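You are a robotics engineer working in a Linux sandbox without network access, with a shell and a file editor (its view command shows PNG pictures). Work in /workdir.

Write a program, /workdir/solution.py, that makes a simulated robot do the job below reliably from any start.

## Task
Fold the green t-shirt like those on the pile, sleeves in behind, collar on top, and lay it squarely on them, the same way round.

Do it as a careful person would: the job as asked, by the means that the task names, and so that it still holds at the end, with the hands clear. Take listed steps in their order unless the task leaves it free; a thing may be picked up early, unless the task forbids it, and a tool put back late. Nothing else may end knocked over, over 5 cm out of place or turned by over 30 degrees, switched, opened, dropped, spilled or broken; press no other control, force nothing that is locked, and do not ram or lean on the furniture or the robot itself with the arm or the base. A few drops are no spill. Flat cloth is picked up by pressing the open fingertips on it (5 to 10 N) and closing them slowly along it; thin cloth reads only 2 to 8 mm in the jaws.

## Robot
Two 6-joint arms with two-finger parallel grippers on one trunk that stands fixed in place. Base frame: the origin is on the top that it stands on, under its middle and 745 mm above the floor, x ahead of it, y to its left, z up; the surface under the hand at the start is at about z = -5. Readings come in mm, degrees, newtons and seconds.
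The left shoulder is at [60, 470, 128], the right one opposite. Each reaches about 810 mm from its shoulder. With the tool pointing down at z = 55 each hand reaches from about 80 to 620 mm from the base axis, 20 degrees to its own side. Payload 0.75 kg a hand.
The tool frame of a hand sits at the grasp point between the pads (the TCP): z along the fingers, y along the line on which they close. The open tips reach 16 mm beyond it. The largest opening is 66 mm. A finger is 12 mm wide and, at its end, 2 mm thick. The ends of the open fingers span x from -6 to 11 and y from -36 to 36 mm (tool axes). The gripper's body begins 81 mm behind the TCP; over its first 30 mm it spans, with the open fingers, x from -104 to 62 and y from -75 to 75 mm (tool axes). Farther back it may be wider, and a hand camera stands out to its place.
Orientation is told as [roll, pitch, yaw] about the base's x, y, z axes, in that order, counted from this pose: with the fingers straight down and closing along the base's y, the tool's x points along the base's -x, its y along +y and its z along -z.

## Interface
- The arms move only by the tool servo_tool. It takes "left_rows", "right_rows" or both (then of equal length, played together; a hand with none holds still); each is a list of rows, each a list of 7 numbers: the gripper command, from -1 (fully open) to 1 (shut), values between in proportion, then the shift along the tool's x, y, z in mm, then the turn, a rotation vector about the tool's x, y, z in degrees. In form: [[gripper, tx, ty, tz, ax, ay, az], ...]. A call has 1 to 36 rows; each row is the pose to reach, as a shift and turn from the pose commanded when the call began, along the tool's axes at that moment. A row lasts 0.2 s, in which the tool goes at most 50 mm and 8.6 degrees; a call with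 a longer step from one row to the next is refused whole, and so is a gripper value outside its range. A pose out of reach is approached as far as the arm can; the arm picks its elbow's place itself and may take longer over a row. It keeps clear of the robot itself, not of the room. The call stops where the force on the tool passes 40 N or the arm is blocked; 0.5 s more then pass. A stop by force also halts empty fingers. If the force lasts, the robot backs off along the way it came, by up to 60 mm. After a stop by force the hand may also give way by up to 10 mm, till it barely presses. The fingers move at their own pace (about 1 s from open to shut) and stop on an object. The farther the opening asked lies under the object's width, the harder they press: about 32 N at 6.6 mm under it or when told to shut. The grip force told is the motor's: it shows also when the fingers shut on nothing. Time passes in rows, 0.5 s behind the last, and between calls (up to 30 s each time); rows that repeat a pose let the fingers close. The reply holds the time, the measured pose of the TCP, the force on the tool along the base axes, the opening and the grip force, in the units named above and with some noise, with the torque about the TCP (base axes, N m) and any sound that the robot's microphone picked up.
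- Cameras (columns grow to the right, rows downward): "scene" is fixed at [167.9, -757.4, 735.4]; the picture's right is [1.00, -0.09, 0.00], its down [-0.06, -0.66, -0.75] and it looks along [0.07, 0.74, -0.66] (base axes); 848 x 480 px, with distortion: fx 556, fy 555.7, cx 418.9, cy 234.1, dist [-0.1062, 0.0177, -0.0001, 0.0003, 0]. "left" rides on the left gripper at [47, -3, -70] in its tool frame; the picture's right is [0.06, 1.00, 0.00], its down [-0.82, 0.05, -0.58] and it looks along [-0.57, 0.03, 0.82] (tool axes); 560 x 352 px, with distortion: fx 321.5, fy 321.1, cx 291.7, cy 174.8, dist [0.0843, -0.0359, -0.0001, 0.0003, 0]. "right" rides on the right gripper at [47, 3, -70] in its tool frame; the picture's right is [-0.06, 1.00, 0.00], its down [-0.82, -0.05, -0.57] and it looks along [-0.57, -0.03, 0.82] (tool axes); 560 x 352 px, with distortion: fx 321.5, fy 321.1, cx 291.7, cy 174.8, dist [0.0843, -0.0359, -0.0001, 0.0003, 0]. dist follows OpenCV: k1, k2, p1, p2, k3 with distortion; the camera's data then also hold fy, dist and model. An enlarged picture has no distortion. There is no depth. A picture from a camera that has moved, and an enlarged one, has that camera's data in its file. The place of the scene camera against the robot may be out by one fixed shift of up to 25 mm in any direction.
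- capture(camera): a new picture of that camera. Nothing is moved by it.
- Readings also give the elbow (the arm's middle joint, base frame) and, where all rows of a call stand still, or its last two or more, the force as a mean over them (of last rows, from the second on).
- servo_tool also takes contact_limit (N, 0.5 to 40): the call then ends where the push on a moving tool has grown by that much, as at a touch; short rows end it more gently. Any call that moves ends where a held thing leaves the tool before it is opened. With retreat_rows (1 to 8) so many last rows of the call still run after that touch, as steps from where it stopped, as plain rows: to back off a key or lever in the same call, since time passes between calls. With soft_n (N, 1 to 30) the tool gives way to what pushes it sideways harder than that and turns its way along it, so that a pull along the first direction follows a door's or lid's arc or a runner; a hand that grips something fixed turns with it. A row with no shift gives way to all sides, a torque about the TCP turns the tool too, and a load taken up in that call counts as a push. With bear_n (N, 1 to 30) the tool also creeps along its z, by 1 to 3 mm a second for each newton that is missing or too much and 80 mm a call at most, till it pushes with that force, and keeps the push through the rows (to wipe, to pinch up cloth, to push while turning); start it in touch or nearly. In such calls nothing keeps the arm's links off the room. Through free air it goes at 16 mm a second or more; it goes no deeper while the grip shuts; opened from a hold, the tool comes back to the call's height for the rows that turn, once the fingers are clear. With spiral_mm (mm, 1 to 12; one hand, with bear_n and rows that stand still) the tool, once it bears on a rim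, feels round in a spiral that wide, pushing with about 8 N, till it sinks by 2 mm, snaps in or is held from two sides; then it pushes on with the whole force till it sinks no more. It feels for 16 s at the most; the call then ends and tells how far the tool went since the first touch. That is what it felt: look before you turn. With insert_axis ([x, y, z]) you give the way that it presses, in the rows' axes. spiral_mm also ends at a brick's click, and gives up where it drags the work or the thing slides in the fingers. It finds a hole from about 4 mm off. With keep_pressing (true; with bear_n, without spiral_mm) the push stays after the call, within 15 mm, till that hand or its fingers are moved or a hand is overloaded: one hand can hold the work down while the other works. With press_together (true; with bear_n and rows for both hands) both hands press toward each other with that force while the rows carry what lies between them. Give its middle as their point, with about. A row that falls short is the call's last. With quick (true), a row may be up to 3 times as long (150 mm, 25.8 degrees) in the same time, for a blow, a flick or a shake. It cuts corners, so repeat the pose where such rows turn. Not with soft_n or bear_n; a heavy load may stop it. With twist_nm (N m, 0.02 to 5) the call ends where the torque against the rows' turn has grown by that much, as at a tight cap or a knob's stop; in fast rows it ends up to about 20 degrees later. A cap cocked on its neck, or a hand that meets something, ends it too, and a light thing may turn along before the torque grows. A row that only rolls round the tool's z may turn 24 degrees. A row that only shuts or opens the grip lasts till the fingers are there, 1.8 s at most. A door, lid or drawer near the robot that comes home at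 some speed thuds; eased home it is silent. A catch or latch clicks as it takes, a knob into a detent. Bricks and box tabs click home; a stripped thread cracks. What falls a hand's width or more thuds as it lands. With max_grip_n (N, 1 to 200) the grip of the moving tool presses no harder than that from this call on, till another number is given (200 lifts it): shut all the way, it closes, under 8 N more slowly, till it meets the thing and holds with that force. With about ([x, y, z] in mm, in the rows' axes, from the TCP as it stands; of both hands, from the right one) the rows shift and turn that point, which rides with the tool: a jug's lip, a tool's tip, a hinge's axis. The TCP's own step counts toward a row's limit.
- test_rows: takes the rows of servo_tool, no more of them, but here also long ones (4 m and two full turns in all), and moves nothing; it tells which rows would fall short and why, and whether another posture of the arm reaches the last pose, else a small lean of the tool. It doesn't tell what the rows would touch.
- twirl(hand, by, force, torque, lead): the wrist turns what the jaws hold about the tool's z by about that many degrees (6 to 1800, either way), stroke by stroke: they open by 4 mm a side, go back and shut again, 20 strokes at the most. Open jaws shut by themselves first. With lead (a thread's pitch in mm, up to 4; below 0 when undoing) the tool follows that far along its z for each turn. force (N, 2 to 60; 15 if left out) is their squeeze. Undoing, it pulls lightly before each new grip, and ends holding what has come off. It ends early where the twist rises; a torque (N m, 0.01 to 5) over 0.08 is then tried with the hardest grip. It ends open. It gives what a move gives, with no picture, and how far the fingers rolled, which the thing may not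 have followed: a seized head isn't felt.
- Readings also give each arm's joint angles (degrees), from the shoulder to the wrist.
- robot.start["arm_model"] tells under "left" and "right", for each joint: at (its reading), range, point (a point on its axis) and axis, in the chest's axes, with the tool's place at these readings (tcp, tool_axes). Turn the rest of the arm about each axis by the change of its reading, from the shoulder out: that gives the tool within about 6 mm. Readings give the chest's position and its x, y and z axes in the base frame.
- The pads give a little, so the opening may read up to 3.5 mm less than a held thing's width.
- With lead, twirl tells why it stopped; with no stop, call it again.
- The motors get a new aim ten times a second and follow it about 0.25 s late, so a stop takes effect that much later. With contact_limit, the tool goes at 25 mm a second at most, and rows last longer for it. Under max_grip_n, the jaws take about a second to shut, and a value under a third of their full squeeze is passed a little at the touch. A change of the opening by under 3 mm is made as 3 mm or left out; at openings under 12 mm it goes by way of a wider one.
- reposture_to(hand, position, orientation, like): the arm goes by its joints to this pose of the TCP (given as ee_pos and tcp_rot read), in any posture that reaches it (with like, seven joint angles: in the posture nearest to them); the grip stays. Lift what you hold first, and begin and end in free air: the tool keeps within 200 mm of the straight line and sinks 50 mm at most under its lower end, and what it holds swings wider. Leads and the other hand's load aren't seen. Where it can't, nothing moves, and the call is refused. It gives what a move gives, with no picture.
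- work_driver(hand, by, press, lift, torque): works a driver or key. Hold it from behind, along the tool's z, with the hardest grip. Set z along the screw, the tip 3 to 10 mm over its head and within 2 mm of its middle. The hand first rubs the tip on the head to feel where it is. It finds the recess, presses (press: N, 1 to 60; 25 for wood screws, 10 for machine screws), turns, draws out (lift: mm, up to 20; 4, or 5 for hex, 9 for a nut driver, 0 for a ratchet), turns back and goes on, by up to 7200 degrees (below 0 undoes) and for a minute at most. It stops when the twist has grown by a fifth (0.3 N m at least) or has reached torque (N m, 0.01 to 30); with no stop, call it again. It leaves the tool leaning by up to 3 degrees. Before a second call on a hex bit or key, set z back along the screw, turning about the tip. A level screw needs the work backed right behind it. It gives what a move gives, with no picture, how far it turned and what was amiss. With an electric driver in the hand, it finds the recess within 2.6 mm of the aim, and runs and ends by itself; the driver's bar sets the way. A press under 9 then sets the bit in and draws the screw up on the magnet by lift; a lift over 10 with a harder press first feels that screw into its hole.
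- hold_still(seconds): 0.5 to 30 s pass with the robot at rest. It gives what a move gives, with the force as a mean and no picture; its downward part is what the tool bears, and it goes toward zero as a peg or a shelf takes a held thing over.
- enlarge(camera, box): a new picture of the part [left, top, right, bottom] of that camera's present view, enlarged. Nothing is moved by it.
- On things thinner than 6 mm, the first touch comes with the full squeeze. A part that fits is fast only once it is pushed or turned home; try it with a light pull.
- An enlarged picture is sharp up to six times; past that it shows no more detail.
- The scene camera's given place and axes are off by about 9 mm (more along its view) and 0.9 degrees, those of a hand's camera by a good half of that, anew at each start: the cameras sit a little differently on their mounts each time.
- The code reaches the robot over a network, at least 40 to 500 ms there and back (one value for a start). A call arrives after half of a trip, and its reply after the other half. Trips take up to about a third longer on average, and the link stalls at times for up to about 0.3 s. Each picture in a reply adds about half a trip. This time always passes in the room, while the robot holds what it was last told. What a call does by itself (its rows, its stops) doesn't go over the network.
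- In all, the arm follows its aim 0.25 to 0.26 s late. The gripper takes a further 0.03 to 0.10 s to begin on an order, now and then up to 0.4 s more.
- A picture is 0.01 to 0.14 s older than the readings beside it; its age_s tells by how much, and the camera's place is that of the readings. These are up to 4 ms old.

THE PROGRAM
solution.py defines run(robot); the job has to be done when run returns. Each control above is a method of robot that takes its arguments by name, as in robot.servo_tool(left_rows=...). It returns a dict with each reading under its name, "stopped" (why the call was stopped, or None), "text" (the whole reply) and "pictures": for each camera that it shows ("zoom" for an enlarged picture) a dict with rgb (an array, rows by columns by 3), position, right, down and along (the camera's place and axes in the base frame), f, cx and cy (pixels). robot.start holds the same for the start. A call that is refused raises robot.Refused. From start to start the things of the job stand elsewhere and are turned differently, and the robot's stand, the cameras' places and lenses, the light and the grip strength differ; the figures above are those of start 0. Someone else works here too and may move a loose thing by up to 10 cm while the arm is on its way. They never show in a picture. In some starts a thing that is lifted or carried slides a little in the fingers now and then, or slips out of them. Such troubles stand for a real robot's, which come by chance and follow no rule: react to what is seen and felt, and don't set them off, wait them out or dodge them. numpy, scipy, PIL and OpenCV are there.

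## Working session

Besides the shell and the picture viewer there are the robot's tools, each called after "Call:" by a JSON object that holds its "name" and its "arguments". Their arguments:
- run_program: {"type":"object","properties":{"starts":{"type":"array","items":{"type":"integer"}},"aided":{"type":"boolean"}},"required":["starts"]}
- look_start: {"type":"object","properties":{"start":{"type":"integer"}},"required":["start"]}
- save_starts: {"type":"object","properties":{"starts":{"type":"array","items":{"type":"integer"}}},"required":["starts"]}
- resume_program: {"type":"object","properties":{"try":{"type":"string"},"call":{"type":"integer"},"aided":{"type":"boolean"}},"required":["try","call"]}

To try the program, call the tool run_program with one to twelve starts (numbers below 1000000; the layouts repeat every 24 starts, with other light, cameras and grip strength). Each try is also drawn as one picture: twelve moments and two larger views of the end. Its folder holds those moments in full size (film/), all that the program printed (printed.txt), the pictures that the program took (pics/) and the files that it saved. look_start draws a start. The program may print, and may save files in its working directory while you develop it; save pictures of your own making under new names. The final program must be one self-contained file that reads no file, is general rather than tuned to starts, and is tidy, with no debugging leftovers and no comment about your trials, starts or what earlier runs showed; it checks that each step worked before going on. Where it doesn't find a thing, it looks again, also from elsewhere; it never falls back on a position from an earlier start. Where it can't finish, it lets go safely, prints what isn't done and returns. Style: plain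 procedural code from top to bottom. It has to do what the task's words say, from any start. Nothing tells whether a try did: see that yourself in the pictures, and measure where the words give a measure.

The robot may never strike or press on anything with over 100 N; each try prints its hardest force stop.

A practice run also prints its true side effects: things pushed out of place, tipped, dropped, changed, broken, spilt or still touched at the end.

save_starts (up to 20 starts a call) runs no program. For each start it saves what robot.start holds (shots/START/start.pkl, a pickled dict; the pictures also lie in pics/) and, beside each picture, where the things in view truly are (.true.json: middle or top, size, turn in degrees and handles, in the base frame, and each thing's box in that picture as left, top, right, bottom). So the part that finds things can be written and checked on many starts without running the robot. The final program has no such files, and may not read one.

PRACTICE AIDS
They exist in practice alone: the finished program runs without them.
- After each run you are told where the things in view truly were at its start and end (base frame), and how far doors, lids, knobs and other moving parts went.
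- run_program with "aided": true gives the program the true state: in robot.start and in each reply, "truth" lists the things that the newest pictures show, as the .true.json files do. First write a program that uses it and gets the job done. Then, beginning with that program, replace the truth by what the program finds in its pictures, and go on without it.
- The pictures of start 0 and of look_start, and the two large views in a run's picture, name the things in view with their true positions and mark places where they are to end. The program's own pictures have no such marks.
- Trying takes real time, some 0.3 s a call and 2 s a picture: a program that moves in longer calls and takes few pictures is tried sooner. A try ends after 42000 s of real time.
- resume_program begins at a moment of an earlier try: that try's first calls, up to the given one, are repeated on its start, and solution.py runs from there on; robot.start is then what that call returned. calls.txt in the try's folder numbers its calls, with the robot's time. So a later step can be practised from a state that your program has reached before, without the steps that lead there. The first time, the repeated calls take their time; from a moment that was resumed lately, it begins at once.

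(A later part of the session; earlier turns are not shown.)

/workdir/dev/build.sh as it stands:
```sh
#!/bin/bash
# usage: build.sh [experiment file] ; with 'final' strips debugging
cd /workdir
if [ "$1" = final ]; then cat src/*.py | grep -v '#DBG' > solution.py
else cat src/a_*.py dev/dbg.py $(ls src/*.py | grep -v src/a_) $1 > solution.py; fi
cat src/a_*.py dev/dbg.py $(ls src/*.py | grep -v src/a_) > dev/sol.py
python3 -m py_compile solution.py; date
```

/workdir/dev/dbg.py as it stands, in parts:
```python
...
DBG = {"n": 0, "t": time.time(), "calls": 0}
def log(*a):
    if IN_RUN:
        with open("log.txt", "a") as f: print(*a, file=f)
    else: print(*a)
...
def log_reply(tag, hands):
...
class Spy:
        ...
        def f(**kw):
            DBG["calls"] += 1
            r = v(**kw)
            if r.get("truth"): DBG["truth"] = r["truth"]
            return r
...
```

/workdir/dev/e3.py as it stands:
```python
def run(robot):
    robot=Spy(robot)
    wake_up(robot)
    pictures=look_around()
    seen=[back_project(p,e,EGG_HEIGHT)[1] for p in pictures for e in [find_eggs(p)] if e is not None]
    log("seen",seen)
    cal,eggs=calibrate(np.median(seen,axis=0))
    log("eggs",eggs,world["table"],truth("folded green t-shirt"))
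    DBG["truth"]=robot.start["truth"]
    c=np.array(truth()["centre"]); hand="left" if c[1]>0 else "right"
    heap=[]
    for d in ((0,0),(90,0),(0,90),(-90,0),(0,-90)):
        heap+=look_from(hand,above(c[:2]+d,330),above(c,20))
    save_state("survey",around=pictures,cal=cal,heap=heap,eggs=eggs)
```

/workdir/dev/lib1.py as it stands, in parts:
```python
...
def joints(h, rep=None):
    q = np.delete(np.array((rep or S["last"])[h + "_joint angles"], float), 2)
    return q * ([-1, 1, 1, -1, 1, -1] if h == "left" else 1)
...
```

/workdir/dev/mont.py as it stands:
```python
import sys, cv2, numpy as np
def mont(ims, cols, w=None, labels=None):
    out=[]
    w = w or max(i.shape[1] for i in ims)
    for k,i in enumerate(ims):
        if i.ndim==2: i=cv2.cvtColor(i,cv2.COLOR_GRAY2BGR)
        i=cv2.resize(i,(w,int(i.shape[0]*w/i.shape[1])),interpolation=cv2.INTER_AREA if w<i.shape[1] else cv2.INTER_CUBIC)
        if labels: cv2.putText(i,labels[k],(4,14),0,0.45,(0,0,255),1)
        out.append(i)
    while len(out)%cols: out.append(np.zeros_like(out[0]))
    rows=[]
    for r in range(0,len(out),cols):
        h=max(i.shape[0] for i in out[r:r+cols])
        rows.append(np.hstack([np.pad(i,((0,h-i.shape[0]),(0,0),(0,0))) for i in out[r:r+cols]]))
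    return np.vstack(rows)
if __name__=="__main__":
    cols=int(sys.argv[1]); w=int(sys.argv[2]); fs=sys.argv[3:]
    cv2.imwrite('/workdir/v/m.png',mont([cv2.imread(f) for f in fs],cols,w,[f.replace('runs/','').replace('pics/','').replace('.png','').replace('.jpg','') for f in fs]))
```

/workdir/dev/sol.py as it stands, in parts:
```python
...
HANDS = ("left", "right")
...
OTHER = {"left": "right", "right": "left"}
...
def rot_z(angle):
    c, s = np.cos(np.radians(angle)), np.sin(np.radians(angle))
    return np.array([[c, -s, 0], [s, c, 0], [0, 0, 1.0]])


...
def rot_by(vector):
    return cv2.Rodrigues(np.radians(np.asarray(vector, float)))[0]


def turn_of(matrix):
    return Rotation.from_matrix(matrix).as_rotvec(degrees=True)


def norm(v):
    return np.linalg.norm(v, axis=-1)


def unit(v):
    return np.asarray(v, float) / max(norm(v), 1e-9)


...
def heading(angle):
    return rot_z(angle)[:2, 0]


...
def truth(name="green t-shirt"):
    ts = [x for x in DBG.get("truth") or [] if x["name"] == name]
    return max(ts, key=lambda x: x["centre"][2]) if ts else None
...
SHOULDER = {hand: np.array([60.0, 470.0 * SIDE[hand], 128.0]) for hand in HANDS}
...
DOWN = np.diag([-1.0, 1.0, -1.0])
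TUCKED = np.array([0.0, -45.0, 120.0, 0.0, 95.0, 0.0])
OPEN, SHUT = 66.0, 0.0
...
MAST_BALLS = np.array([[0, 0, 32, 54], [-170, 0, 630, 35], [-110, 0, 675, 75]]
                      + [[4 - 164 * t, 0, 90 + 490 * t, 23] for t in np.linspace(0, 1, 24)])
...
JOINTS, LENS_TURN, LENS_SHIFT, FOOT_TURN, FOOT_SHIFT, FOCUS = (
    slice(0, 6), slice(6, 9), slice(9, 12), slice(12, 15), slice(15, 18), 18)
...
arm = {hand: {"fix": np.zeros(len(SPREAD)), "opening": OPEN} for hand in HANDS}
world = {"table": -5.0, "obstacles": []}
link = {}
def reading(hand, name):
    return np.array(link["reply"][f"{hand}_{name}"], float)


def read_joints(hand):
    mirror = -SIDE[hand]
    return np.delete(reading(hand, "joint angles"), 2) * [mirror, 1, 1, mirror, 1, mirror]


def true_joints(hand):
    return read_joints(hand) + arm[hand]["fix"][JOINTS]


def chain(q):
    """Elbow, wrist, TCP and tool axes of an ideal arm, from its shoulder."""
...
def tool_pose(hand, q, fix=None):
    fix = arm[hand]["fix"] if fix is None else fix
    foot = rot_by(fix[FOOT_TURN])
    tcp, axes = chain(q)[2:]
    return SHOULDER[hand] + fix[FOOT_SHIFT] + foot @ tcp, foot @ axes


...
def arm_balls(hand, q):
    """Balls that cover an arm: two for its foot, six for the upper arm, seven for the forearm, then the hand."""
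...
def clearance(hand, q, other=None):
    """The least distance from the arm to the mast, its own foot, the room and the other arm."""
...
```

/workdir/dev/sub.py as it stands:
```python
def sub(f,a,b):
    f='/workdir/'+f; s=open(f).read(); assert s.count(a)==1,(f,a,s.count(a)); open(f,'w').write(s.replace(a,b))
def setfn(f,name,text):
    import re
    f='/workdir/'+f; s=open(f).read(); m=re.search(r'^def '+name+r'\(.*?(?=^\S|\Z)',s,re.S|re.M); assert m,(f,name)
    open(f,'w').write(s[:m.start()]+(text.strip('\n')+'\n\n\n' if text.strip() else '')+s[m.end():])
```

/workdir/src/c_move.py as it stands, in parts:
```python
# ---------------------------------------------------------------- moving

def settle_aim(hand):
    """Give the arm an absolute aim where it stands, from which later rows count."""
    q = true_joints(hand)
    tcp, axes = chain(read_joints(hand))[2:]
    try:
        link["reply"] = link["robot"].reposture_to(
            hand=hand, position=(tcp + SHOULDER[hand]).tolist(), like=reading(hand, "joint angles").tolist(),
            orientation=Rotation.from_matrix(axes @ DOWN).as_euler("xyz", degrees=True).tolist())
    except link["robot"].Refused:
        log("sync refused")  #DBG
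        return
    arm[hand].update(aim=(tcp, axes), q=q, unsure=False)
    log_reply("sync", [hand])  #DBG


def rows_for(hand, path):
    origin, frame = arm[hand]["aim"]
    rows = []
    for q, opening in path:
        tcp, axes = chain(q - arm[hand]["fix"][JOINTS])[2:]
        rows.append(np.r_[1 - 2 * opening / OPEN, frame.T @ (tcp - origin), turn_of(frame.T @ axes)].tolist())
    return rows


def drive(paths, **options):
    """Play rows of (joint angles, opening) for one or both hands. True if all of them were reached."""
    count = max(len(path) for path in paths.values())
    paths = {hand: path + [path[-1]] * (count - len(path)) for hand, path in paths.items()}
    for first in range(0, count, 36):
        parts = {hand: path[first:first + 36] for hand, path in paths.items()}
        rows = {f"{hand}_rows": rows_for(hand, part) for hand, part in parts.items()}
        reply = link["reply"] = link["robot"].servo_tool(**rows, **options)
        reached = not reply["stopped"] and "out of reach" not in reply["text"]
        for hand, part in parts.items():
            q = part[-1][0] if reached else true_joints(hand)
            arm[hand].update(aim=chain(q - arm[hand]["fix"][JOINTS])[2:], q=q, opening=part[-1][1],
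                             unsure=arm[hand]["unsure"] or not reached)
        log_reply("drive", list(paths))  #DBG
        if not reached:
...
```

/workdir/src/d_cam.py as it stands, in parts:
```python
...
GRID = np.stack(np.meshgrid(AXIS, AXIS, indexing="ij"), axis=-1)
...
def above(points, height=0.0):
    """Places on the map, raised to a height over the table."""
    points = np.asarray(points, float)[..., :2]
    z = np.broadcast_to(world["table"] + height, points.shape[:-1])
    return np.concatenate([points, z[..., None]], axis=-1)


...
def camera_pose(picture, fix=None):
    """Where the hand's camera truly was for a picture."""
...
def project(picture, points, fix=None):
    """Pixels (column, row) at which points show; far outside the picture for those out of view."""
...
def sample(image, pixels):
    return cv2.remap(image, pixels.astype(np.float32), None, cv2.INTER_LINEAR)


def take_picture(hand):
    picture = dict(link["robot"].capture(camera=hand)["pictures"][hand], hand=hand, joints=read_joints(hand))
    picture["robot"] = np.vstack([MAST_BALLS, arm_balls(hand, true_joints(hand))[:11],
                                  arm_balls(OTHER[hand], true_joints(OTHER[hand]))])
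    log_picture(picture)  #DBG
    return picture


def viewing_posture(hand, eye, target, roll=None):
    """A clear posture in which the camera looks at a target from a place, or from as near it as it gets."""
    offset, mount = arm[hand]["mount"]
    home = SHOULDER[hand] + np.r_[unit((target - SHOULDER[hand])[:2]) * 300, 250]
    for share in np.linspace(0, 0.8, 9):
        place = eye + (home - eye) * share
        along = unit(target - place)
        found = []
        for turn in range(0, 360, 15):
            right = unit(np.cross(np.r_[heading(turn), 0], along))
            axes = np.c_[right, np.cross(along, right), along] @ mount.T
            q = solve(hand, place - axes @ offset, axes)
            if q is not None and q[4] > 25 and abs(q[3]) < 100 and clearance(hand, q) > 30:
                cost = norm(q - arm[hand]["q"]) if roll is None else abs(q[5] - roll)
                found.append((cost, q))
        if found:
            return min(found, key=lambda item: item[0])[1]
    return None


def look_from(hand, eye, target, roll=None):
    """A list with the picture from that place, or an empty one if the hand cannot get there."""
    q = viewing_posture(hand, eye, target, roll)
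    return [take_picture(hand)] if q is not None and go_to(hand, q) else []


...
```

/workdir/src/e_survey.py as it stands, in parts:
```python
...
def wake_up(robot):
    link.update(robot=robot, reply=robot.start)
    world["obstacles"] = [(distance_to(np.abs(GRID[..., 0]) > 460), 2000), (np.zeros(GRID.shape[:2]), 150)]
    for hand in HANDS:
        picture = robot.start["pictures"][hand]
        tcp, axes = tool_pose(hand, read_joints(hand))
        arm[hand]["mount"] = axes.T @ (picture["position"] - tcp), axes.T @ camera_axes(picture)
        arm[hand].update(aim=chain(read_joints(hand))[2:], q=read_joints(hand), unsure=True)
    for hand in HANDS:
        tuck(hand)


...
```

```bash
cd /workdir && cat runs/00[789]_*/joints.txt | awk '{h=$3; q=$15; if(!(h in mx)||q>mx[h])mx[h]=q; if(!(h in mn)||q<mn[h])mn[h]=q} END{for(h in mx)print h,mn[h],mx[h]}'; grep -h "stretched" runs/009_start9/log.txt | head -3; grep -B1 -m1 "stretched" runs/009_start9/log.txt | cut -c1-200;  grep -h "body" runs/009_start9/log.txt | head -2; cat dev/sag.py; cat dev/top.py
```

```text
left -162.5 163.4
right -164.2 162.2
   test: (row 13: the arm is stretched; short by 23.0 mm and 263.0 degrees; another posture of the arm reaches the last pose)
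   test: (row 13: the arm is stretched; short by 23.0 mm and 263.0 degrees; another posture of the arm reaches the last pose)
   test: (row 13: the arm is stretched; short by 23.0 mm and 263.0 degrees; another posture of the arm reaches the last pose)
seen [array([  70.2, -190.9,   30.5]), array([  67.9, -206.8,   30.5])]
   test: (row 13: the arm is stretched; short by 23.0 mm and 263.0 degrees; another posture of the arm reaches the last pose)
   test: (row 16: the arm would meet the robot's body; short by 5.0 mm and 192.0 degrees; another posture of the arm reaches the last pose)
   test: (row 18: the arm would meet the robot's body; short by 9.0 mm and 209.0 degrees; another posture of the arm reaches the last pose)
exec(open('/workdir/dev/cal3.py').read().split("EG=")[0])
import glob
rows=[]
for d in sorted(glob.glob('/workdir/runs/006_start*')):
    prev={}
    for f in sorted(glob.glob(d+'/snap*.pkl'))[1:29]:
        r=pickle.load(open(f,'rb')); (h,p),=r['pictures'].items()
        qc=ik(h,*r['cmd'][h]); qm=joints(h,r['read'])
        if qc is None: continue
        if h in prev: rows.append((int(d.split('start')[-1]),HANDS.index(h),*(qm-qc),*axes(h,qc)[2],*np.sign(qc-prev[h]),*(pose(h,r['read'])[0]-r['cmd'][h][0])))
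        prev[h]=qc
A=np.array(rows)
for j in range(6):
    X=np.c_[np.ones(len(A)),A[:,8+j],A[:,14+j]]; c=np.linalg.lstsq(X,A[:,2+j],rcond=None)[0]
    print(j,c,'sd',A[:,2+j].std(),(A[:,2+j]-X@c).std())
print(A[:,20:].mean(0),A[:,20:].std(0))
for s in (0,1,2,4):
  for a in (0,1): print(s,a,A[(A[:,0]==s)&(A[:,1]==a),2:8].mean(0),A[(A[:,0]==s)&(A[:,1]==a),2:8].std(0))
import pickle, json, numpy as np, cv2, sys
sys.path.insert(0,'/workdir/dev')
from mont import mont
def project(p, X):
    d=X-p['position']; z=d@p['along']; x=d@p['right']/z; y=d@p['down']/z
    r2=x*x+y*y; k=p.get('dist',np.zeros(5)); s=1+k[0]*r2+k[1]*r2*r2
    u=p['f']*x*s+p['cx']; v=p.get('fy',p['f'])*y*s+p['cy']
    bad=(z<=0)|(r2>1.5)
    return np.where(bad,-1,u),np.where(bad,-1,v)
if __name__=="__main__":
  ims=[]
  for s in range(24):
    d=pickle.load(open(f'shots/{s}/start.pkl','rb')); p=d['pictures']['scene']
    xs=np.arange(800,-500,-4.); ys=np.arange(800,-800,-4.)
    X,Y=np.meshgrid(xs,ys,indexing='ij'); P=np.stack([X,Y,X*0-5],-1)
    u,v=project(p,P)
    im=cv2.remap(p['rgb'][:,:,::-1],u.astype('f'),v.astype('f'),cv2.INTER_LINEAR)
    px=lambda x,y:(int((800-y)/4),int((800-x)/4))
    for sy in (470,-470):
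        for r in (600,720): cv2.circle(im,px(60,sy),r//4,(255,0,0) if r==600 else (255,200,0),1)
    ims.append(im)
  cv2.imwrite('v/m.png',mont(ims,5,400,[str(i) for i in range(24)]))
```

```bash
cd /workdir && cat > /tmp/t.py <<'E'
import sys; sys.path.insert(0,'/workdir/dev')
from sol import *
import glob
np.set_printoptions(precision=2)
for d in sorted(glob.glob('runs/009_*'))+sorted(glob.glob('runs/008_*')):
    L=[l.split() for l in open(d+'/joints.txt')]
    for h in HANDS:
        A=np.array([l[3:] for l in L if l[2]==h],float)
        if len(A)<10: continue
        e=(A[:,6:]-A[:,:6])[1:]; s=np.sign(np.diff(A[:,:6],axis=0)); q=A[1:,:6]
        out=[]
        for j in range(6):
            lev=np.array([[np.hypot(*chain(x)[2][:2]), (chain(x)[2]-chain(x)[0])[:2]@heading(x[0]),(chain(x)[2]-chain(x)[1])[:2]@heading(x[0])] for x in q])/500
            X=np.c_[s[:,j]] if j in (0,3,5) else np.c_[s[:,j],lev[:,{1:0,2:1,4:2}[j]]]
            c=np.linalg.lstsq(X,e[:,j],rcond=None)[0]
            out.append(f"{c} {np.std(e[:,j]-X@c):.2f}")
        print(d[5:],h[0],len(A),*out,sep=' | ')
E
python3 /tmp/t.py
```

```text
009_start13 | l | 16 | [-0.26] 0.14 | [-0.49  0.95] 0.33 | [-0.58  0.84] 0.27 | [-0.17] 0.18 | [-0.09  0.31] 0.21 | [-0.2] 0.26
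009_start13 | r | 19 | [-0.27] 0.29 | [-0.15  0.78] 0.22 | [-0.39  0.53] 0.26 | [-0.14] 0.18 | [-0.12  0.51] 0.15 | [-0.36] 0.27
009_start16 | l | 13 | [-0.25] 0.27 | [-0.19  0.5 ] 0.17 | [-0.57  0.91] 0.32 | [-0.21] 0.24 | [-0.06  1.02] 0.18 | [-0.29] 0.25
009_start16 | r | 19 | [-0.25] 0.22 | [-0.25  0.75] 0.20 | [-0.44  0.55] 0.23 | [-0.25] 0.18 | [-0.03  0.78] 0.23 | [-0.2] 0.31
009_start19 | l | 17 | [-0.25] 0.29 | [-0.52  0.92] 0.27 | [-0.65  0.81] 0.42 | [-0.28] 0.21 | [-0.04  0.84] 0.33 | [-0.28] 0.31
009_start19 | r | 19 | [-0.43] 0.44 | [-0.01  0.58] 0.26 | [-0.34  0.9 ] 0.33 | [-0.24] 0.27 | [-0.07  0.22] 0.24 | [-0.37] 0.44
009_start20 | l | 14 | [-0.31] 0.41 | [-0.28  0.53] 0.28 | [-0.38  0.84] 0.47 | [-0.23] 0.25 | [-0.15  0.43] 0.26 | [-0.19] 0.53
009_start20 | r | 19 | [-0.04] 0.50 | [-0.15  0.59] 0.28 | [-0.46  0.74] 0.35 | [-0.18] 0.37 | [-0.02  0.33] 0.34 | [-0.22] 0.51
009_start23 | l | 16 | [-0.1] 0.28 | [-0.13  0.6 ] 0.27 | [-0.5   0.79] 0.18 | [-0.17] 0.26 | [-0.13  0.46] 0.18 | [-0.26] 0.29
009_start23 | r | 19 | [-0.47] 0.71 | [-0.22  0.71] 0.23 | [-0.46  0.84] 0.33 | [-0.2] 0.48 | [-0.11  1.06] 0.40 | [-0.28] 0.58
009_start5 | l | 18 | [-0.09] 0.30 | [-0.42  0.96] 0.43 | [-0.55  0.7 ] 0.55 | [-0.23] 0.15 | [-0.12 -0.28] 0.30 | [-0.19] 0.30
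009_start5 | r | 19 | [-0.31] 0.57 | [-0.4   0.52] 0.40 | [-0.57  1.03] 0.36 | [-0.11] 0.30 | [-0.11  1.37] 0.31 | [-0.44] 0.57
009_start6 | l | 18 | [-0.28] 0.34 | [-0.24  0.81] 0.22 | [-0.5   0.69] 0.24 | [-0.16] 0.20 | [-0.12  0.45] 0.25 | [-0.3] 0.33
009_start6 | r | 19 | [-0.35] 0.44 | [-0.17  0.45] 0.32 | [-0.41  1.09] 0.32 | [-0.1] 0.32 | [-0.08  0.76] 0.25 | [-0.43] 0.43
009_start9 | l | 15 | [-0.25] 0.42 | [-0.51  0.96] 0.61 | [-0.51  0.6 ] 0.64 | [-0.18] 0.33 | [0.07 1.83] 0.46 | [-0.33] 0.32
009_start9 | r | 19 | [-0.02] 0.80 | [-0.23  0.36] 0.34 | [-0.71  1.07] 0.49 | [-0.16] 0.44 | [-0.13  0.33] 0.65 | [-0.33] 0.63
```

```bash
cd /workdir && cat > dev/ld.py <<'E'
import sys; sys.path.insert(0,'/workdir/dev')
import sol
from sol import *
from mont import mont
import gzip, glob
def pic(d,i): return pickle.load(open(f'/workdir/runs/{d}/p{i:03d}.pkl','rb'))
def state(d,name,k=-1):
    s=pickle.load(gzip.open(sorted(glob.glob(f'/workdir/runs/{d}/state_*_{name}.pkz'))[k]))
    for h in HANDS: arm[h].update(s['arm'][h])
    world.update(s['world']); return s
def show(ims,cols,w=None,labels=None): cv2.imwrite('/workdir/v/m.png',mont([np.ascontiguousarray(i[...,::-1]) if i.ndim==3 else i for i in ims],cols,w,labels))
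def topview(im): return np.ascontiguousarray(im[::-1,::-1])
E
cat > /tmp/t.py <<'E'
exec(open('/workdir/dev/ld.py').read())
ims=[];lab=[]
for d,ids in (('009_start5',(2,3,5)),('009_start19',(1,2,4)),('009_start23',(2,3,26))):
    for i in ids:
        p=pic(d,i); ims.append(p['rgb']); lab.append(d+p['hand'])
show(ims,3,560,lab)
E
python3 /tmp/t.py
```

```text
(no output)
```

View /workdir/v/m.png

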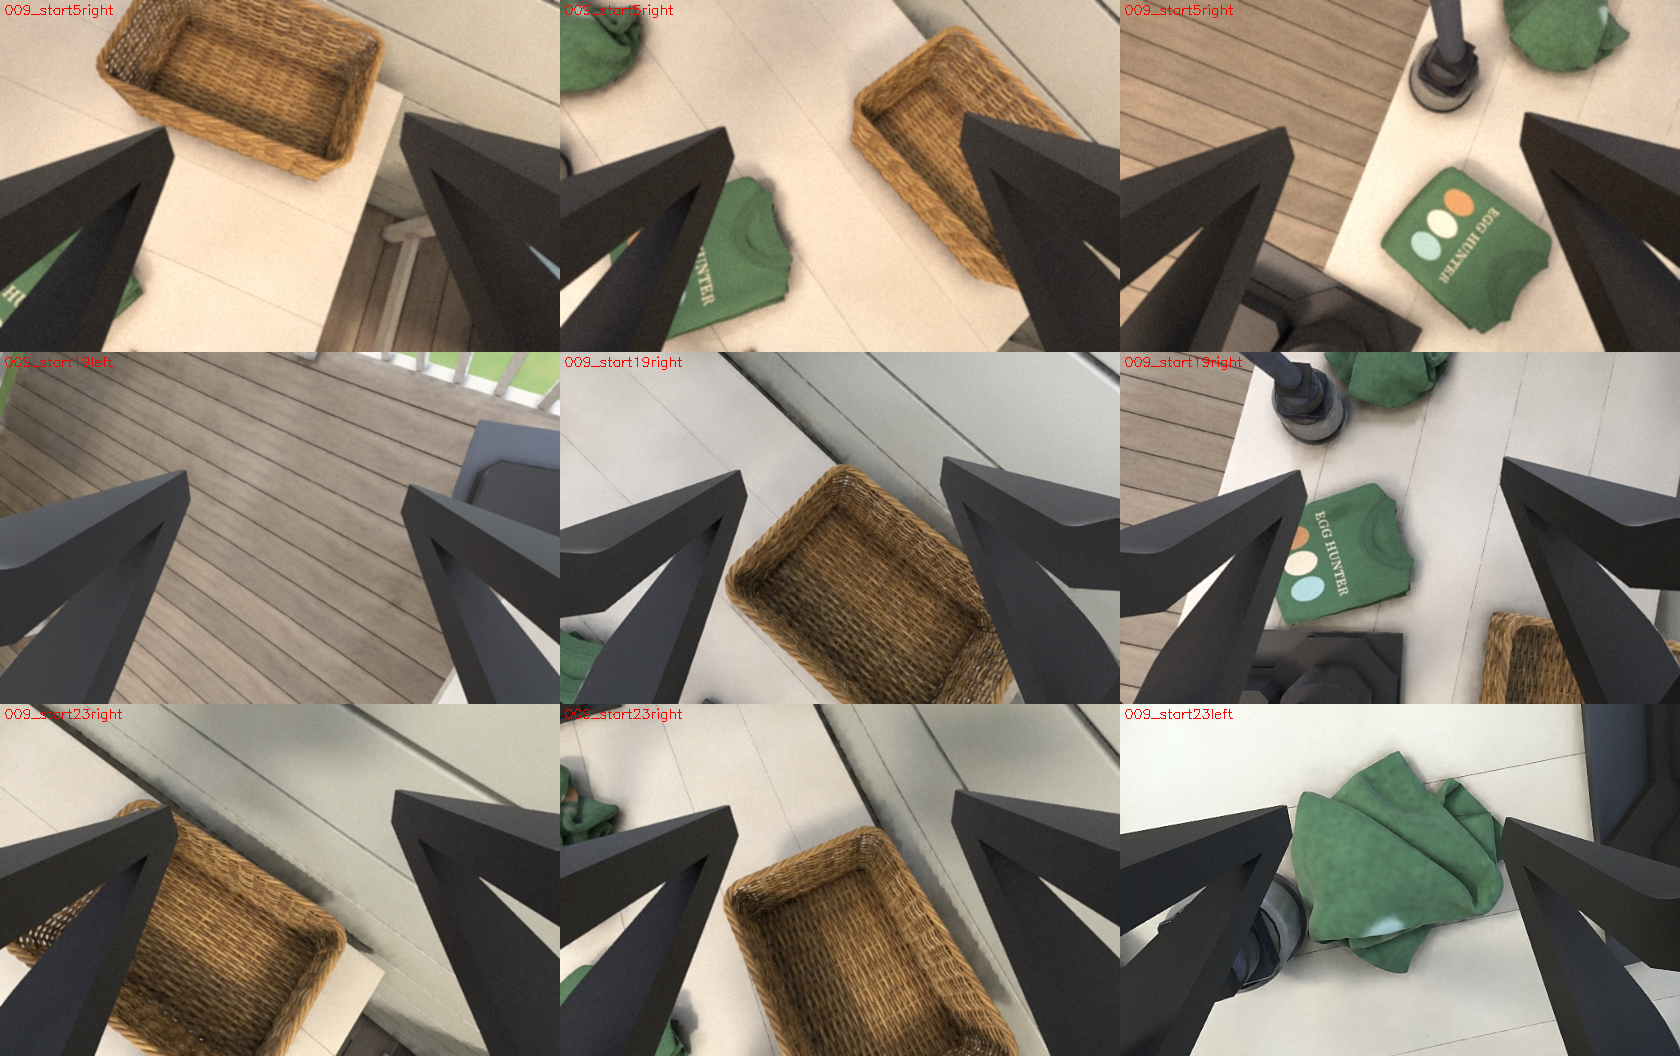

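```bash
cd /workdir && cat > /tmp/t.py <<'E'
exec(open('/workdir/dev/sub.py').read())
open('/workdir/src/c_move.py','w').write('''# ---------------------------------------------------------------- moving

STICTION = np.array([0.25, 0.25, 0.45, 0.2, 0.1, 0.25])  # by how much each joint stops short of its aim


def sag(q):
    """By how much the joints give under the arm's weight."""
    elbow, wrist, tcp = (point[:2] @ heading(q[0]) / 500 for point in chain(q)[:3])
    return np.array([0, 0.7 * tcp, 0.8 * (tcp - elbow), 0, 0.6 * (tcp - wrist), 0])


def settle_aim(hand):
    """Give the arm an absolute aim where it stands, from which later rows count."""
    q = true_joints(hand)
    tcp, axes = chain(read_joints(hand) - sag(q))[2:]
    try:
        link["reply"] = link["robot"].reposture_to(
            hand=hand, position=(tcp + SHOULDER[hand]).tolist(), like=reading(hand, "joint angles").tolist(),
            orientation=Rotation.from_matrix(axes @ DOWN).as_euler("xyz", degrees=True).tolist())
    except link["robot"].Refused:
        log("sync refused")  #DBG
        return
    arm[hand].update(aim=(tcp, axes), q=q, lead=np.zeros(6), unsure=False)
    log_reply("sync", [hand])  #DBG


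def rows_for(hand, path):
    """The rows for a path, with the aim and the joints' lead that they end with."""
    (origin, frame), last, lead = (arm[hand][key] for key in ("aim", "q", "lead"))
    rows, turn = [], np.zeros(3)
    for q, opening in path:
        lead, last = np.clip(lead + (q - last) / 2, -STICTION, STICTION), q
        tcp, axes = chain(q - arm[hand]["fix"][JOINTS] - sag(q) + lead)[2:]
        short = turn_of(frame.T @ axes)
        turn = min((short, short - 360 * unit(short)), key=lambda choice: norm(choice - turn))
        rows.append(np.r_[1 - 2 * opening / OPEN, frame.T @ (tcp - origin), turn].tolist())
    return rows, (tcp, axes), lead


def drive(paths, **options):
    """Play rows of (joint angles, opening) for one or both hands. True if all of them were reached."""
    count = max(len(path) for path in paths.values())
    paths = {hand: path + [path[-1]] * (count - len(path)) for hand, path in paths.items()}
    first = 0
    while first < count:
        swung = [max(np.abs(path[i][0] - arm[hand]["q"])[[0, 3, 5]].sum() for hand, path in paths.items())
                 for i in range(first, min(first + 36, count))]
        last = first + next((i for i, angle in enumerate(swung) if angle > 175), len(swung))
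        plans = {hand: rows_for(hand, path[first:last]) for hand, path in paths.items()}
        reply = link["reply"] = link["robot"].servo_tool(**{f"{hand}_rows": plans[hand][0] for hand in paths}, **options)
        reached = not reply["stopped"] and "out of reach" not in reply["text"]
        for hand, (_, aim, lead) in plans.items():
            q, opening = paths[hand][last - 1]
            arm[hand].update(aim=aim, q=q, lead=lead, opening=opening)
            if not reached:
                arm[hand].update(aim=chain(read_joints(hand))[2:], q=true_joints(hand), unsure=True)
        log_reply("drive", list(paths))  #DBG
        if not reached:
            return False
        first = last
    return True


def joint_steps(begin, end, pace=1.0):
    """Postures from one to another, so close together that each makes a row."""
    for count in itertools.count(max(1, int(np.abs(end - begin).max() / (10 * pace)))):
        steps = np.linspace(begin, end, count + 1)
        poses = [chain(q)[2:] for q in steps]
        if all(norm(a[0] - b[0]) < 42 * pace and norm(turn_of(a[1].T @ b[1])) < 7.5 * pace
               for a, b in zip(poses, poses[1:])):
            return list(steps[1:])


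def route(hand, goal):
    """Postures by which the empty hand gets to a goal without touching anything, or None."""
    begin, other = arm[hand]["q"], arm[OTHER[hand]]["q"]
    margin = min(20, clearance(hand, begin, other) - 2, max(clearance(hand, goal, other), 6) - 2)
    lowest = min(world["table"] + 120, *(tool_pose(hand, q)[0][2] - 5 for q in (begin, goal)))

    def drawn_in(q, share):
        return np.r_[q[0], (q + (TUCKED - q) * share)[1:5], q[5]]

    for leave, arrive in ((0, 0), (.3, 0), (0, .3), (.3, .3), (.6, 0), (0, .6), (.6, .6), (1, .3), (.3, 1), (1, 1)):
        stops = [begin, drawn_in(begin, leave), drawn_in(goal, arrive), goal]
        legs = [(a, b) for a, b in zip(stops, stops[1:]) if norm(a - b) > 0]
        if all(clearance(hand, q, other) > margin and tool_pose(hand, q)[0][2] > lowest
               for a, b in legs for q in np.linspace(a, b, 2 + int(np.abs(b - a).max() / 3))):
            return [q for a, b in legs for q in joint_steps(a, b, pace=2.0) + [b]] + [goal]
    return None


def go_to(hand, goal, opening=OPEN, rest=0, make_room=True):
    """Move an empty hand through free air and let it rest for some rows. True if it got there."""
    if arm[hand]["unsure"]:
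        settle_aim(hand)
    way = route(hand, goal)
    if way is None and make_room and arm[OTHER[hand]]["opening"] > SHUT and tuck(OTHER[hand]):
        way = route(hand, goal)
    return way is not None and drive({hand: [(q, opening) for q in way + [goal] * rest]}, quick=True)


def tuck(hand):
    """Draw an arm in over its own foot, out of the other's way and view."""
    q = arm[hand]["q"]
    goal = np.r_[np.clip(q[0], -110, 110), TUCKED[1:5], q[5]]
    return norm(goal - q) < 5 or go_to(hand, goal, make_room=False)


''')
sub('src/d_cam.py','go_to(hand, q) else','go_to(hand, q, rest=4) else')
sub('src/e_survey.py','q=read_joints(hand), unsure','q=read_joints(hand), lead=np.zeros(6), unsure')
open('/workdir/dev/dbg.py','a').write('''def guarded(f):
    def run(robot):
        try: f(Spy(robot))
        except Exception:
            import traceback; log("CRASH", traceback.format_exc())
    return run


''')
sub('dev/e3.py','def run(robot):\n    robot=Spy(robot)\n','@guarded\ndef run(robot):\n')
E
python3 /tmp/t.py && dev/build.sh dev/e3.py
```

```text
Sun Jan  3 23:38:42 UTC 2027
```

Call:
{"name": "run_program", "arguments": {"starts": [3,12,15,18,23,19,16,9,5,13,0,21], "aided": true}}

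```text
start 3: the program ran to its end; ended at 152 s after 90 calls; force stops 0; side effects: none; picture: runs/010_start3/film.png
truly, at the start (base frame, mm): green t-shirt middle [84.0, -240.0, 19.0], its own corners (two of the hem, then the upper outer ends) [[126.0, -204.0, 1.0], [81.0, -247.0, -1.0], [36.0, -189.0, -1.0], [157.0, -339.0, -1.0]], the middle of its top edge [49.0, -286.0, 0.0], 22% lying open
truly, at the end (base frame, mm): green t-shirt middle [84.0, -240.0, 19.0], its own corners (two of the hem, then the upper outer ends) [[126.0, -204.0, 1.0], [81.0, -247.0, -1.0], [36.0, -189.0, -1.0], [157.0, -339.0, -1.0]], the middle of its top edge [49.0, -286.0, 0.0], 22% lying open; folded green t-shirt middle [42.0, 224.0, 29.0], turned 112.0 degrees; folded green t-shirt middle [39.0, 227.0, 8.0], turned 110.0 degrees

start 12: the program ran to its end; ended at 138 s after 85 calls; force stops 0; side effects: none; picture: runs/010_start12/film.png
truly, at the start (base frame, mm): green t-shirt middle [68.0, -156.0, 16.0], its own corners (two of the hem, then the upper outer ends) [[118.0, -133.0, -3.0], [63.0, -161.0, -4.0], [36.0, -93.0, -5.0], [110.0, -271.0, -4.0]], the middle of its top edge [21.0, -190.0, -4.0], 22% lying open
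truly, at the end (base frame, mm): green t-shirt middle [68.0, -156.0, 16.0], its own corners (two of the hem, then the upper outer ends) [[118.0, -133.0, -3.0], [63.0, -161.0, -4.0], [36.0, -93.0, -5.0], [110.0, -271.0, -4.0]], the middle of its top edge [21.0, -190.0, -4.0], 22% lying open; folded green t-shirt middle [-56.0, 216.0, 25.0], turned 129.0 degrees; folded green t-shirt middle [-60.0, 227.0, 4.0], turned 126.0 degrees

start 15: the program ran to its end; ended at 144 s after 90 calls; force stops 0; side effects: none; picture: runs/010_start15/film.png
truly, at the start (base frame, mm): green t-shirt middle [90.0, -145.0, 12.0], its own corners (two of the hem, then the upper outer ends) [[130.0, -106.0, -6.0], [88.0, -151.0, -8.0], [39.0, -97.0, -8.0], [169.0, -239.0, -8.0]], the middle of its top edge [58.0, -193.0, -8.0], 22% lying open
truly, at the end (base frame, mm): green t-shirt middle [90.0, -145.0, 12.0], its own corners (two of the hem, then the upper outer ends) [[130.0, -106.0, -6.0], [88.0, -151.0, -8.0], [39.0, -97.0, -8.0], [169.0, -239.0, -8.0]], the middle of its top edge [58.0, -193.0, -8.0], 22% lying open; folded green t-shirt middle [56.0, 200.0, 22.0], turned 111.0 degrees; folded green t-shirt middle [53.0, 203.0, 1.0], turned 108.0 degrees

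start 18: the program ran to its end; ended at 134 s after 89 calls; force stops 0; side effects: none; picture: runs/010_start18/film.png
truly, at the start (base frame, mm): green t-shirt middle [139.0, -250.0, 16.0], its own corners (two of the hem, then the upper outer ends) [[183.0, -216.0, -3.0], [136.0, -257.0, -4.0], [93.0, -197.0, -5.0], [208.0, -352.0, -5.0]], the middle of its top edge [103.0, -295.0, -4.0], 22% lying open
truly, at the end (base frame, mm): green t-shirt middle [139.0, -250.0, 16.0], its own corners (two of the hem, then the upper outer ends) [[183.0, -216.0, -3.0], [136.0, -257.0, -4.0], [93.0, -197.0, -5.0], [208.0, -352.0, -5.0]], the middle of its top edge [103.0, -295.0, -4.0], 22% lying open; folded green t-shirt middle [-41.0, 155.0, 25.0], turned 101.0 degrees; folded green t-shirt middle [-42.0, 166.0, 4.0], turned 98.0 degrees

start 23: the program ran to its end; ended at 114 s after 78 calls; force stops 0; side effects: none; picture: runs/010_start23/film.png
truly, at the start (base frame, mm): green t-shirt middle [-11.0, 150.0, 12.0], its own corners (two of the hem, then the upper outer ends) [[-66.0, 151.0, -6.0], [-5.0, 153.0, -8.0], [-9.0, 80.0, -8.0], [1.0, 272.0, -8.0]], the middle of its top edge [46.0, 161.0, -7.0], 22% lying open; washing basket middle [326.0, -312.0, 56.0], turned -91.0 degrees; porch cactus middle [466.0, 700.0, 71.0], turned -95.0 degrees
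truly, at the end (base frame, mm): green t-shirt middle [-11.0, 150.0, 12.0], its own corners (two of the hem, then the upper outer ends) [[-66.0, 151.0, -6.0], [-5.0, 153.0, -8.0], [-9.0, 80.0, -8.0], [1.0, 272.0, -8.0]], the middle of its top edge [46.0, 161.0, -7.0], 22% lying open; folded green t-shirt middle [-43.0, -234.0, 22.0], turned -65.0 degrees; folded green t-shirt middle [-42.0, -246.0, 1.0], turned -68.0 degrees; washing basket middle [326.0, -312.0, 56.0], turned -91.0 degrees

start 19: the program ran to its end; ended at 158 s after 86 calls; force stops 0; side effects: none; picture: runs/010_start19/film.png
truly, at the start (base frame, mm): green t-shirt middle [126.0, 107.0, 12.0], its own corners (two of the hem, then the upper outer ends) [[74.0, 86.0, -7.0], [130.0, 113.0, -8.0], [155.0, 43.0, -9.0], [88.0, 224.0, -8.0]], the middle of its top edge [173.0, 140.0, -8.0], 22% lying open; porch cactus middle [650.0, 497.0, 71.0], turned -101.0 degrees; folded green t-shirt middle [61.0, -235.0, 21.0], turned -70.0 degrees; folded green t-shirt middle [61.0, -246.0, 0.0], turned -73.0 degrees
truly, at the end (base frame, mm): green t-shirt middle [126.0, 107.0, 12.0], its own corners (two of the hem, then the upper outer ends) [[74.0, 86.0, -7.0], [130.0, 113.0, -8.0], [155.0, 43.0, -9.0], [88.0, 224.0, -8.0]], the middle of its top edge [173.0, 140.0, -8.0], 22% lying open; folded green t-shirt middle [61.0, -235.0, 21.0], turned -70.0 degrees; folded green t-shirt middle [61.0, -246.0, 0.0], turned -73.0 degrees; washing basket middle [399.0, -493.0, 55.0], turned -97.0 degrees

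start 16: the program ran to its end; ended at 127 s after 85 calls; force stops 0; side effects: none; picture: runs/010_start16/film.png
truly, at the start (base frame, mm): green t-shirt middle [49.0, 179.0, 21.0], its own corners (two of the hem, then the upper outer ends) [[-1.0, 155.0, 2.0], [53.0, 185.0, 1.0], [82.0, 117.0, 0.0], [3.0, 293.0, 1.0]], the middle of its top edge [94.0, 215.0, 1.0], 22% lying open; washing basket middle [481.0, -293.0, 64.0], turned -77.0 degrees; porch cactus middle [388.0, 725.0, 80.0], turned -81.0 degrees
truly, at the end (base frame, mm): green t-shirt middle [49.0, 179.0, 21.0], its own corners (two of the hem, then the upper outer ends) [[-1.0, 155.0, 2.0], [53.0, 185.0, 1.0], [82.0, 117.0, 0.0], [3.0, 293.0, 1.0]], the middle of its top edge [94.0, 215.0, 1.0], 22% lying open; folded green t-shirt middle [37.0, -198.0, 31.0], turned -68.0 degrees; folded green t-shirt middle [39.0, -200.0, 9.0], turned -71.0 degrees

start 9: the program ran to its end; ended at 136 s after 88 calls; force stops 0; side effects: none; picture: runs/010_start9/film.png
truly, at the start (base frame, mm): green t-shirt middle [99.0, 229.0, 19.0], its own corners (two of the hem, then the upper outer ends) [[44.0, 222.0, 1.0], [104.0, 234.0, -1.0], [112.0, 161.0, -1.0], [90.0, 352.0, -1.0]], the middle of its top edge [153.0, 250.0, -1.0], 22% lying open; washing basket middle [524.0, -251.0, 63.0], turned -80.0 degrees; folded green t-shirt middle [165.0, -208.0, 29.0], turned -88.0 degrees; folded green t-shirt middle [165.0, -220.0, 8.0], turned -91.0 degrees
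truly, at the end (base frame, mm): green t-shirt middle [99.0, 229.0, 19.0], its own corners (two of the hem, then the upper outer ends) [[44.0, 222.0, 1.0], [104.0, 234.0, -1.0], [112.0, 161.0, -1.0], [90.0, 352.0, -1.0]], the middle of its top edge [153.0, 250.0, -1.0], 22% lying open; folded green t-shirt middle [165.0, -208.0, 29.0], turned -88.0 degrees; folded green t-shirt middle [165.0, -220.0, 8.0], turned -91.0 degrees

start 5: the program ran to its end; ended at 127 s after 85 calls; force stops 0; side effects: none; picture: runs/010_start5/film.png
truly, at the start (base frame, mm): green t-shirt middle [125.0, 191.0, 16.0], its own corners (two of the hem, then the upper outer ends) [[73.0, 170.0, -3.0], [129.0, 196.0, -4.0], [154.0, 127.0, -5.0], [86.0, 308.0, -4.0]], the middle of its top edge [172.0, 224.0, -4.0], 22% lying open; washing basket middle [583.0, -278.0, 59.0], turned -78.0 degrees; folded green t-shirt middle [170.0, -216.0, 25.0], turned -99.0 degrees; folded green t-shirt middle [166.0, -224.0, 4.0], turned -102.0 degrees; porch cactus middle [494.0, 739.0, 75.0], turned -82.0 degrees
truly, at the end (base frame, mm): green t-shirt middle [125.0, 191.0, 16.0], its own corners (two of the hem, then the upper outer ends) [[73.0, 170.0, -3.0], [129.0, 196.0, -4.0], [154.0, 127.0, -5.0], [86.0, 308.0, -4.0]], the middle of its top edge [172.0, 224.0, -4.0], 22% lying open; folded green t-shirt middle [170.0, -216.0, 25.0], turned -99.0 degrees; folded green t-shirt middle [166.0, -224.0, 4.0], turned -102.0 degrees

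start 13: the program ran to its end; ended at 144 s after 88 calls; force stops 0; side effects: none; picture: runs/010_start13/film.png
truly, at the start (base frame, mm): green t-shirt middle [173.0, 47.0, 13.0], its own corners (two of the hem, then the upper outer ends) [[121.0, 27.0, -5.0], [177.0, 52.0, -7.0], [201.0, -17.0, -7.0], [137.0, 165.0, -7.0]], the middle of its top edge [221.0, 79.0, -7.0], 22% lying open; washing basket middle [397.0, -477.0, 57.0], turned -98.0 degrees; folded green t-shirt middle [126.0, -259.0, 23.0], turned -108.0 degrees; folded green t-shirt middle [121.0, -272.0, 2.0], turned -111.0 degrees
truly, at the end (base frame, mm): green t-shirt middle [173.0, 47.0, 13.0], its own corners (two of the hem, then the upper outer ends) [[121.0, 27.0, -5.0], [177.0, 52.0, -7.0], [201.0, -17.0, -7.0], [137.0, 165.0, -7.0]], the middle of its top edge [221.0, 79.0, -7.0], 22% lying open; folded green t-shirt middle [126.0, -259.0, 23.0], turned -108.0 degrees; folded green t-shirt middle [121.0, -272.0, 2.0], turned -111.0 degrees; washing basket middle [397.0, -477.0, 57.0], turned -98.0 degrees

start 0: the program ran to its end; ended at 135 s after 85 calls; force stops 0; side effects: none; picture: runs/010_start0/film.png
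truly, at the start (base frame, mm): green t-shirt middle [154.0, 87.0, 16.0], its own corners (two of the hem, then the upper outer ends) [[99.0, 80.0, -2.0], [159.0, 91.0, -4.0], [166.0, 18.0, -4.0], [148.0, 210.0, -4.0]], the middle of its top edge [208.0, 106.0, -3.0], 22% lying open; washing basket middle [514.0, -386.0, 60.0], turned -88.0 degrees; porch cactus middle [605.0, 631.0, 75.0], turned -92.0 degrees; folded green t-shirt middle [165.0, -178.0, 26.0], turned -108.0 degrees; folded green t-shirt middle [160.0, -185.0, 5.0], turned -111.0 degrees
truly, at the end (base frame, mm): green t-shirt middle [154.0, 87.0, 16.0], its own corners (two of the hem, then the upper outer ends) [[99.0, 80.0, -2.0], [159.0, 91.0, -4.0], [166.0, 18.0, -4.0], [148.0, 210.0, -4.0]], the middle of its top edge [208.0, 106.0, -3.0], 22% lying open; folded green t-shirt middle [165.0, -178.0, 26.0], turned -108.0 degrees; folded green t-shirt middle [160.0, -185.0, 5.0], turned -111.0 degrees

start 21: the program ran to its end; ended at 138 s after 83 calls; force stops 0; side effects: none; picture: runs/010_start21/film.png
truly, at the start (base frame, mm): green t-shirt middle [88.0, 206.0, 13.0], its own corners (two of the hem, then the upper outer ends) [[34.0, 192.0, -5.0], [93.0, 211.0, -7.0], [109.0, 139.0, -7.0], [65.0, 327.0, -7.0]], the middle of its top edge [139.0, 232.0, -7.0], 22% lying open; washing basket middle [478.0, -303.0, 57.0], turned -86.0 degrees; folded green t-shirt middle [166.0, -163.0, 23.0], turned -83.0 degrees; folded green t-shirt middle [168.0, -167.0, 2.0], turned -85.0 degrees
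truly, at the end (base frame, mm): green t-shirt middle [88.0, 206.0, 13.0], its own corners (two of the hem, then the upper outer ends) [[34.0, 192.0, -5.0], [93.0, 211.0, -7.0], [109.0, 139.0, -7.0], [65.0, 327.0, -7.0]], the middle of its top edge [139.0, 232.0, -7.0], 22% lying open; folded green t-shirt middle [166.0, -163.0, 23.0], turned -83.0 degrees; folded green t-shirt middle [168.0, -167.0, 2.0], turned -85.0 degrees; washing basket middle [478.0, -303.0, 57.0], turned -86.0 degrees
```

```bash
cd /workdir && grep -l CRASH runs/010*/log.txt; grep -h ">>" runs/010*/log.txt | cut -c1-150 | sort | uniq -c; cat > /tmp/t.py <<'E'
exec(open('/workdir/dev/sub.py').read())
sub('src/d_cam.py','def viewing_posture(','''def find_fingers(pictures):
    """The pixels that a hand's open fingers cover: those that stay dark in its pictures."""
    light = np.percentile([picture["rgb"].mean(axis=-1) for picture in pictures], 75, axis=0)
    dark = ndimage.binary_opening(light < 0.62 * np.percentile(light, 85), iterations=2)
    labels, mask = ndimage.label(dark)[0], np.zeros(dark.shape, np.uint8)
    for label in set(labels[-1]) - {0}:
        if (labels == label).sum() > 5000:
            mask |= ndimage.binary_fill_holes(np.pad(labels == label, 1, constant_values=1)[1:])[:-1, 1:-1]
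    return cv2.dilate(mask, np.ones((13, 13)))


def in_view(picture):
    """The pixels of a picture that no part of the robot covers."""
    if "free" not in picture:
        covered = arm[picture["hand"]]["fingers"].copy()
        place, axes = camera_pose(picture)
        for ball in picture["robot"]:
            ray = unit(ball[:3] - place)
            if ray @ axes[:, 2] > 0.4:
                across = unit(np.cross(ray, axes[:, 1]))
                rim = np.array([ball[:3] + ball[3] * rot_by(ray * angle) @ across for angle in range(0, 360, 30)])
                cv2.fillPoly(covered, [project(picture, rim).astype(np.int32)], 1)
        picture["free"] = 1 - covered
    return picture["free"]


def on_map(picture, image, points):
    """An image that belongs to a picture as it shows at some points, and which of them are in view."""
    pixels = project(picture, points)
    return sample(image, pixels), sample(in_view(picture) * 255, pixels) == 255


def viewing_posture(''')
sub('src/d_cam.py','''np.vstack([MAST_BALLS, arm_balls(hand, true_joints(hand))[:11],
                                  arm_balls(OTHER[hand], true_joints(OTHER[hand]))])''','''np.vstack([MAST_BALLS, arm_balls(hand, true_joints(hand))[2:11],
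                                  arm_balls(OTHER[hand], true_joints(OTHER[hand]))[2:]])''')
E
python3 /tmp/t.py; dev/build.sh dev/e3.py; cat > /tmp/t.py <<'E'
exec(open('/workdir/dev/ld.py').read())
ims=[];lab=[]
for n in (3,12,15,18,23,19,16,9,5,13,0,21):
    d=f'010_start{n}'; s=state(d,'survey')
    P=[pic(d,i) for i in s['around']]; C=[pic(d,i) for i in s['cal']]
    sol.DBG['truth']=sum((p['truth'] for p in C),[]); t=truth('folded green t-shirt')
    yaw=t['turn'] if 'turn' in t else [v for k,v in t.items() if 'yaw' in k or 'turn' in k][0]
    E=np.array([(-41.6,-60.1,6.4),(-0.9,-59.8,2.6),(40,-59.6,5.0)])@rot_z(yaw).T+t['centre']
    print(n,len(P),len(C),'egg err',(s['eggs']-E).mean(0), [l[:160] for l in open(f'runs/{d}/log.txt') if l.startswith('calib')][0].replace("', '",''))
    for h in HANDS: arm[h]['fingers']=find_fingers([p for p in P+C if p['hand']==h])
    G=above(GRID[::2,::2]); acc=np.zeros(G.shape); cnt=np.zeros(G.shape[:2])
    for p in P:
        im,ok=on_map(p,p['rgb'],G); acc[ok]+=im[ok]; cnt+=ok
    ims.append(topview((acc/np.maximum(cnt,1)[...,None]).astype(np.uint8))); lab.append(str(n))
show(ims,4,400,lab)
E
python3 /tmp/t.py
```

```text
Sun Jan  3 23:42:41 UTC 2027
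3 12 18 egg err [ 1.5 -3.  -0.7] calib ['lllllllllrrrrrrrrr'] [0.5 0.6 0.7 0.5 0.6 0.6 0.5 0.7 0.5 0.2 0.3 0.3 0.5 0.4 0.5 0.
12 12 18 egg err [ 1.4 -2.2 -0.7] calib ['lllllllllrrrrrrrrr'] [0.3 0.4 0.5 0.7 0.3 0.2 0.3 0.5 0.3 0.2 0.2 0.3 0.4 0.2 0.4 0.
15 12 18 egg err [-2.4 -0.8 -0.9] calib ['lllllllllrrrrrrrrr'] [0.5 0.4 0.8 0.4 0.2 0.3 0.6 0.5 0.5 0.5 0.4 0.4 0.2 0.3 0.3 0.
18 12 18 egg err [ 5.2 -2.   0.2] calib ['lllllllllrrrrrrrr'] [0.3 0.3 0.4 0.1 0.3 0.6 0.2 0.5 0.3 0.2 0.5 0.2 0.4 0.6 0.4 0.4 0.1
23 12 15 egg err [-9.5 -1.  -7.7] calib ['lrrrrrrrrr'] [0.2 2.4 1.9 2.3 0.6 0.5 0.5 0.3 1.  0.3] [   0.4   -0.3   -0.2   -0.9    0.4   -0.6   -0.1    0.1   -0
19 12 18 egg err [-3.8  0.9 -1.4] calib ['lllllllllrrrrrrrrr'] [0.2 0.4 0.2 0.3 0.4 0.3 0.2 0.3 0.2 0.5 0.6 0.8 0.6 0.2 0.2 0.
16 12 18 egg err [ 1.6 -0.3 -1.5] calib ['lllllllllrrrrrrrrr'] [0.5 0.4 0.4 0.1 0.5 0.3 0.2 0.3 0.3 0.2 0.3 0.5 0.7 0.4 0.4 0.
9 12 18 egg err [-0.3 -0.9 -1. ] calib ['lllllllllrrrrrrrrr'] [0.2 0.6 0.3 0.4 0.3 0.3 0.3 0.2 0.6 1.5 0.4 1.1 0.7 0.4 0.5 0.
5 12 18 egg err [-0.3 -1.   0.1] calib ['lllllllllrrrrrrrrr'] [0.4 0.2 0.6 0.5 0.4 0.8 0.4 0.4 0.7 0.3 0.8 0.3 0.6 0.7 0.2 0.
13 12 18 egg err [-4.5  0.4  1.3] calib ['lllllllllrrrrrrrrr'] [0.3 0.4 0.4 0.2 0.2 0.4 0.3 0.2 0.4 0.6 1.  0.3 1.  1.1 1.  0.
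0 12 18 egg err [-4.9 -2.6  1.8] calib ['lllllllllrrrrrrrrr'] [0.4 0.2 0.4 0.5 0.5 0.4 0.4 0.2 0.3 0.6 0.2 1.2 0.7 1.  0.4 0.
21 12 18 egg err [-3.4  1.8 -3.4] calib ['lllllllllrrrrrrrrr'] [0.4 0.6 0.4 1.1 0.4 0.3 0.8 0.3 0.4 1.6 0.7 0.2 0.6 0.7 0.8 0.
```

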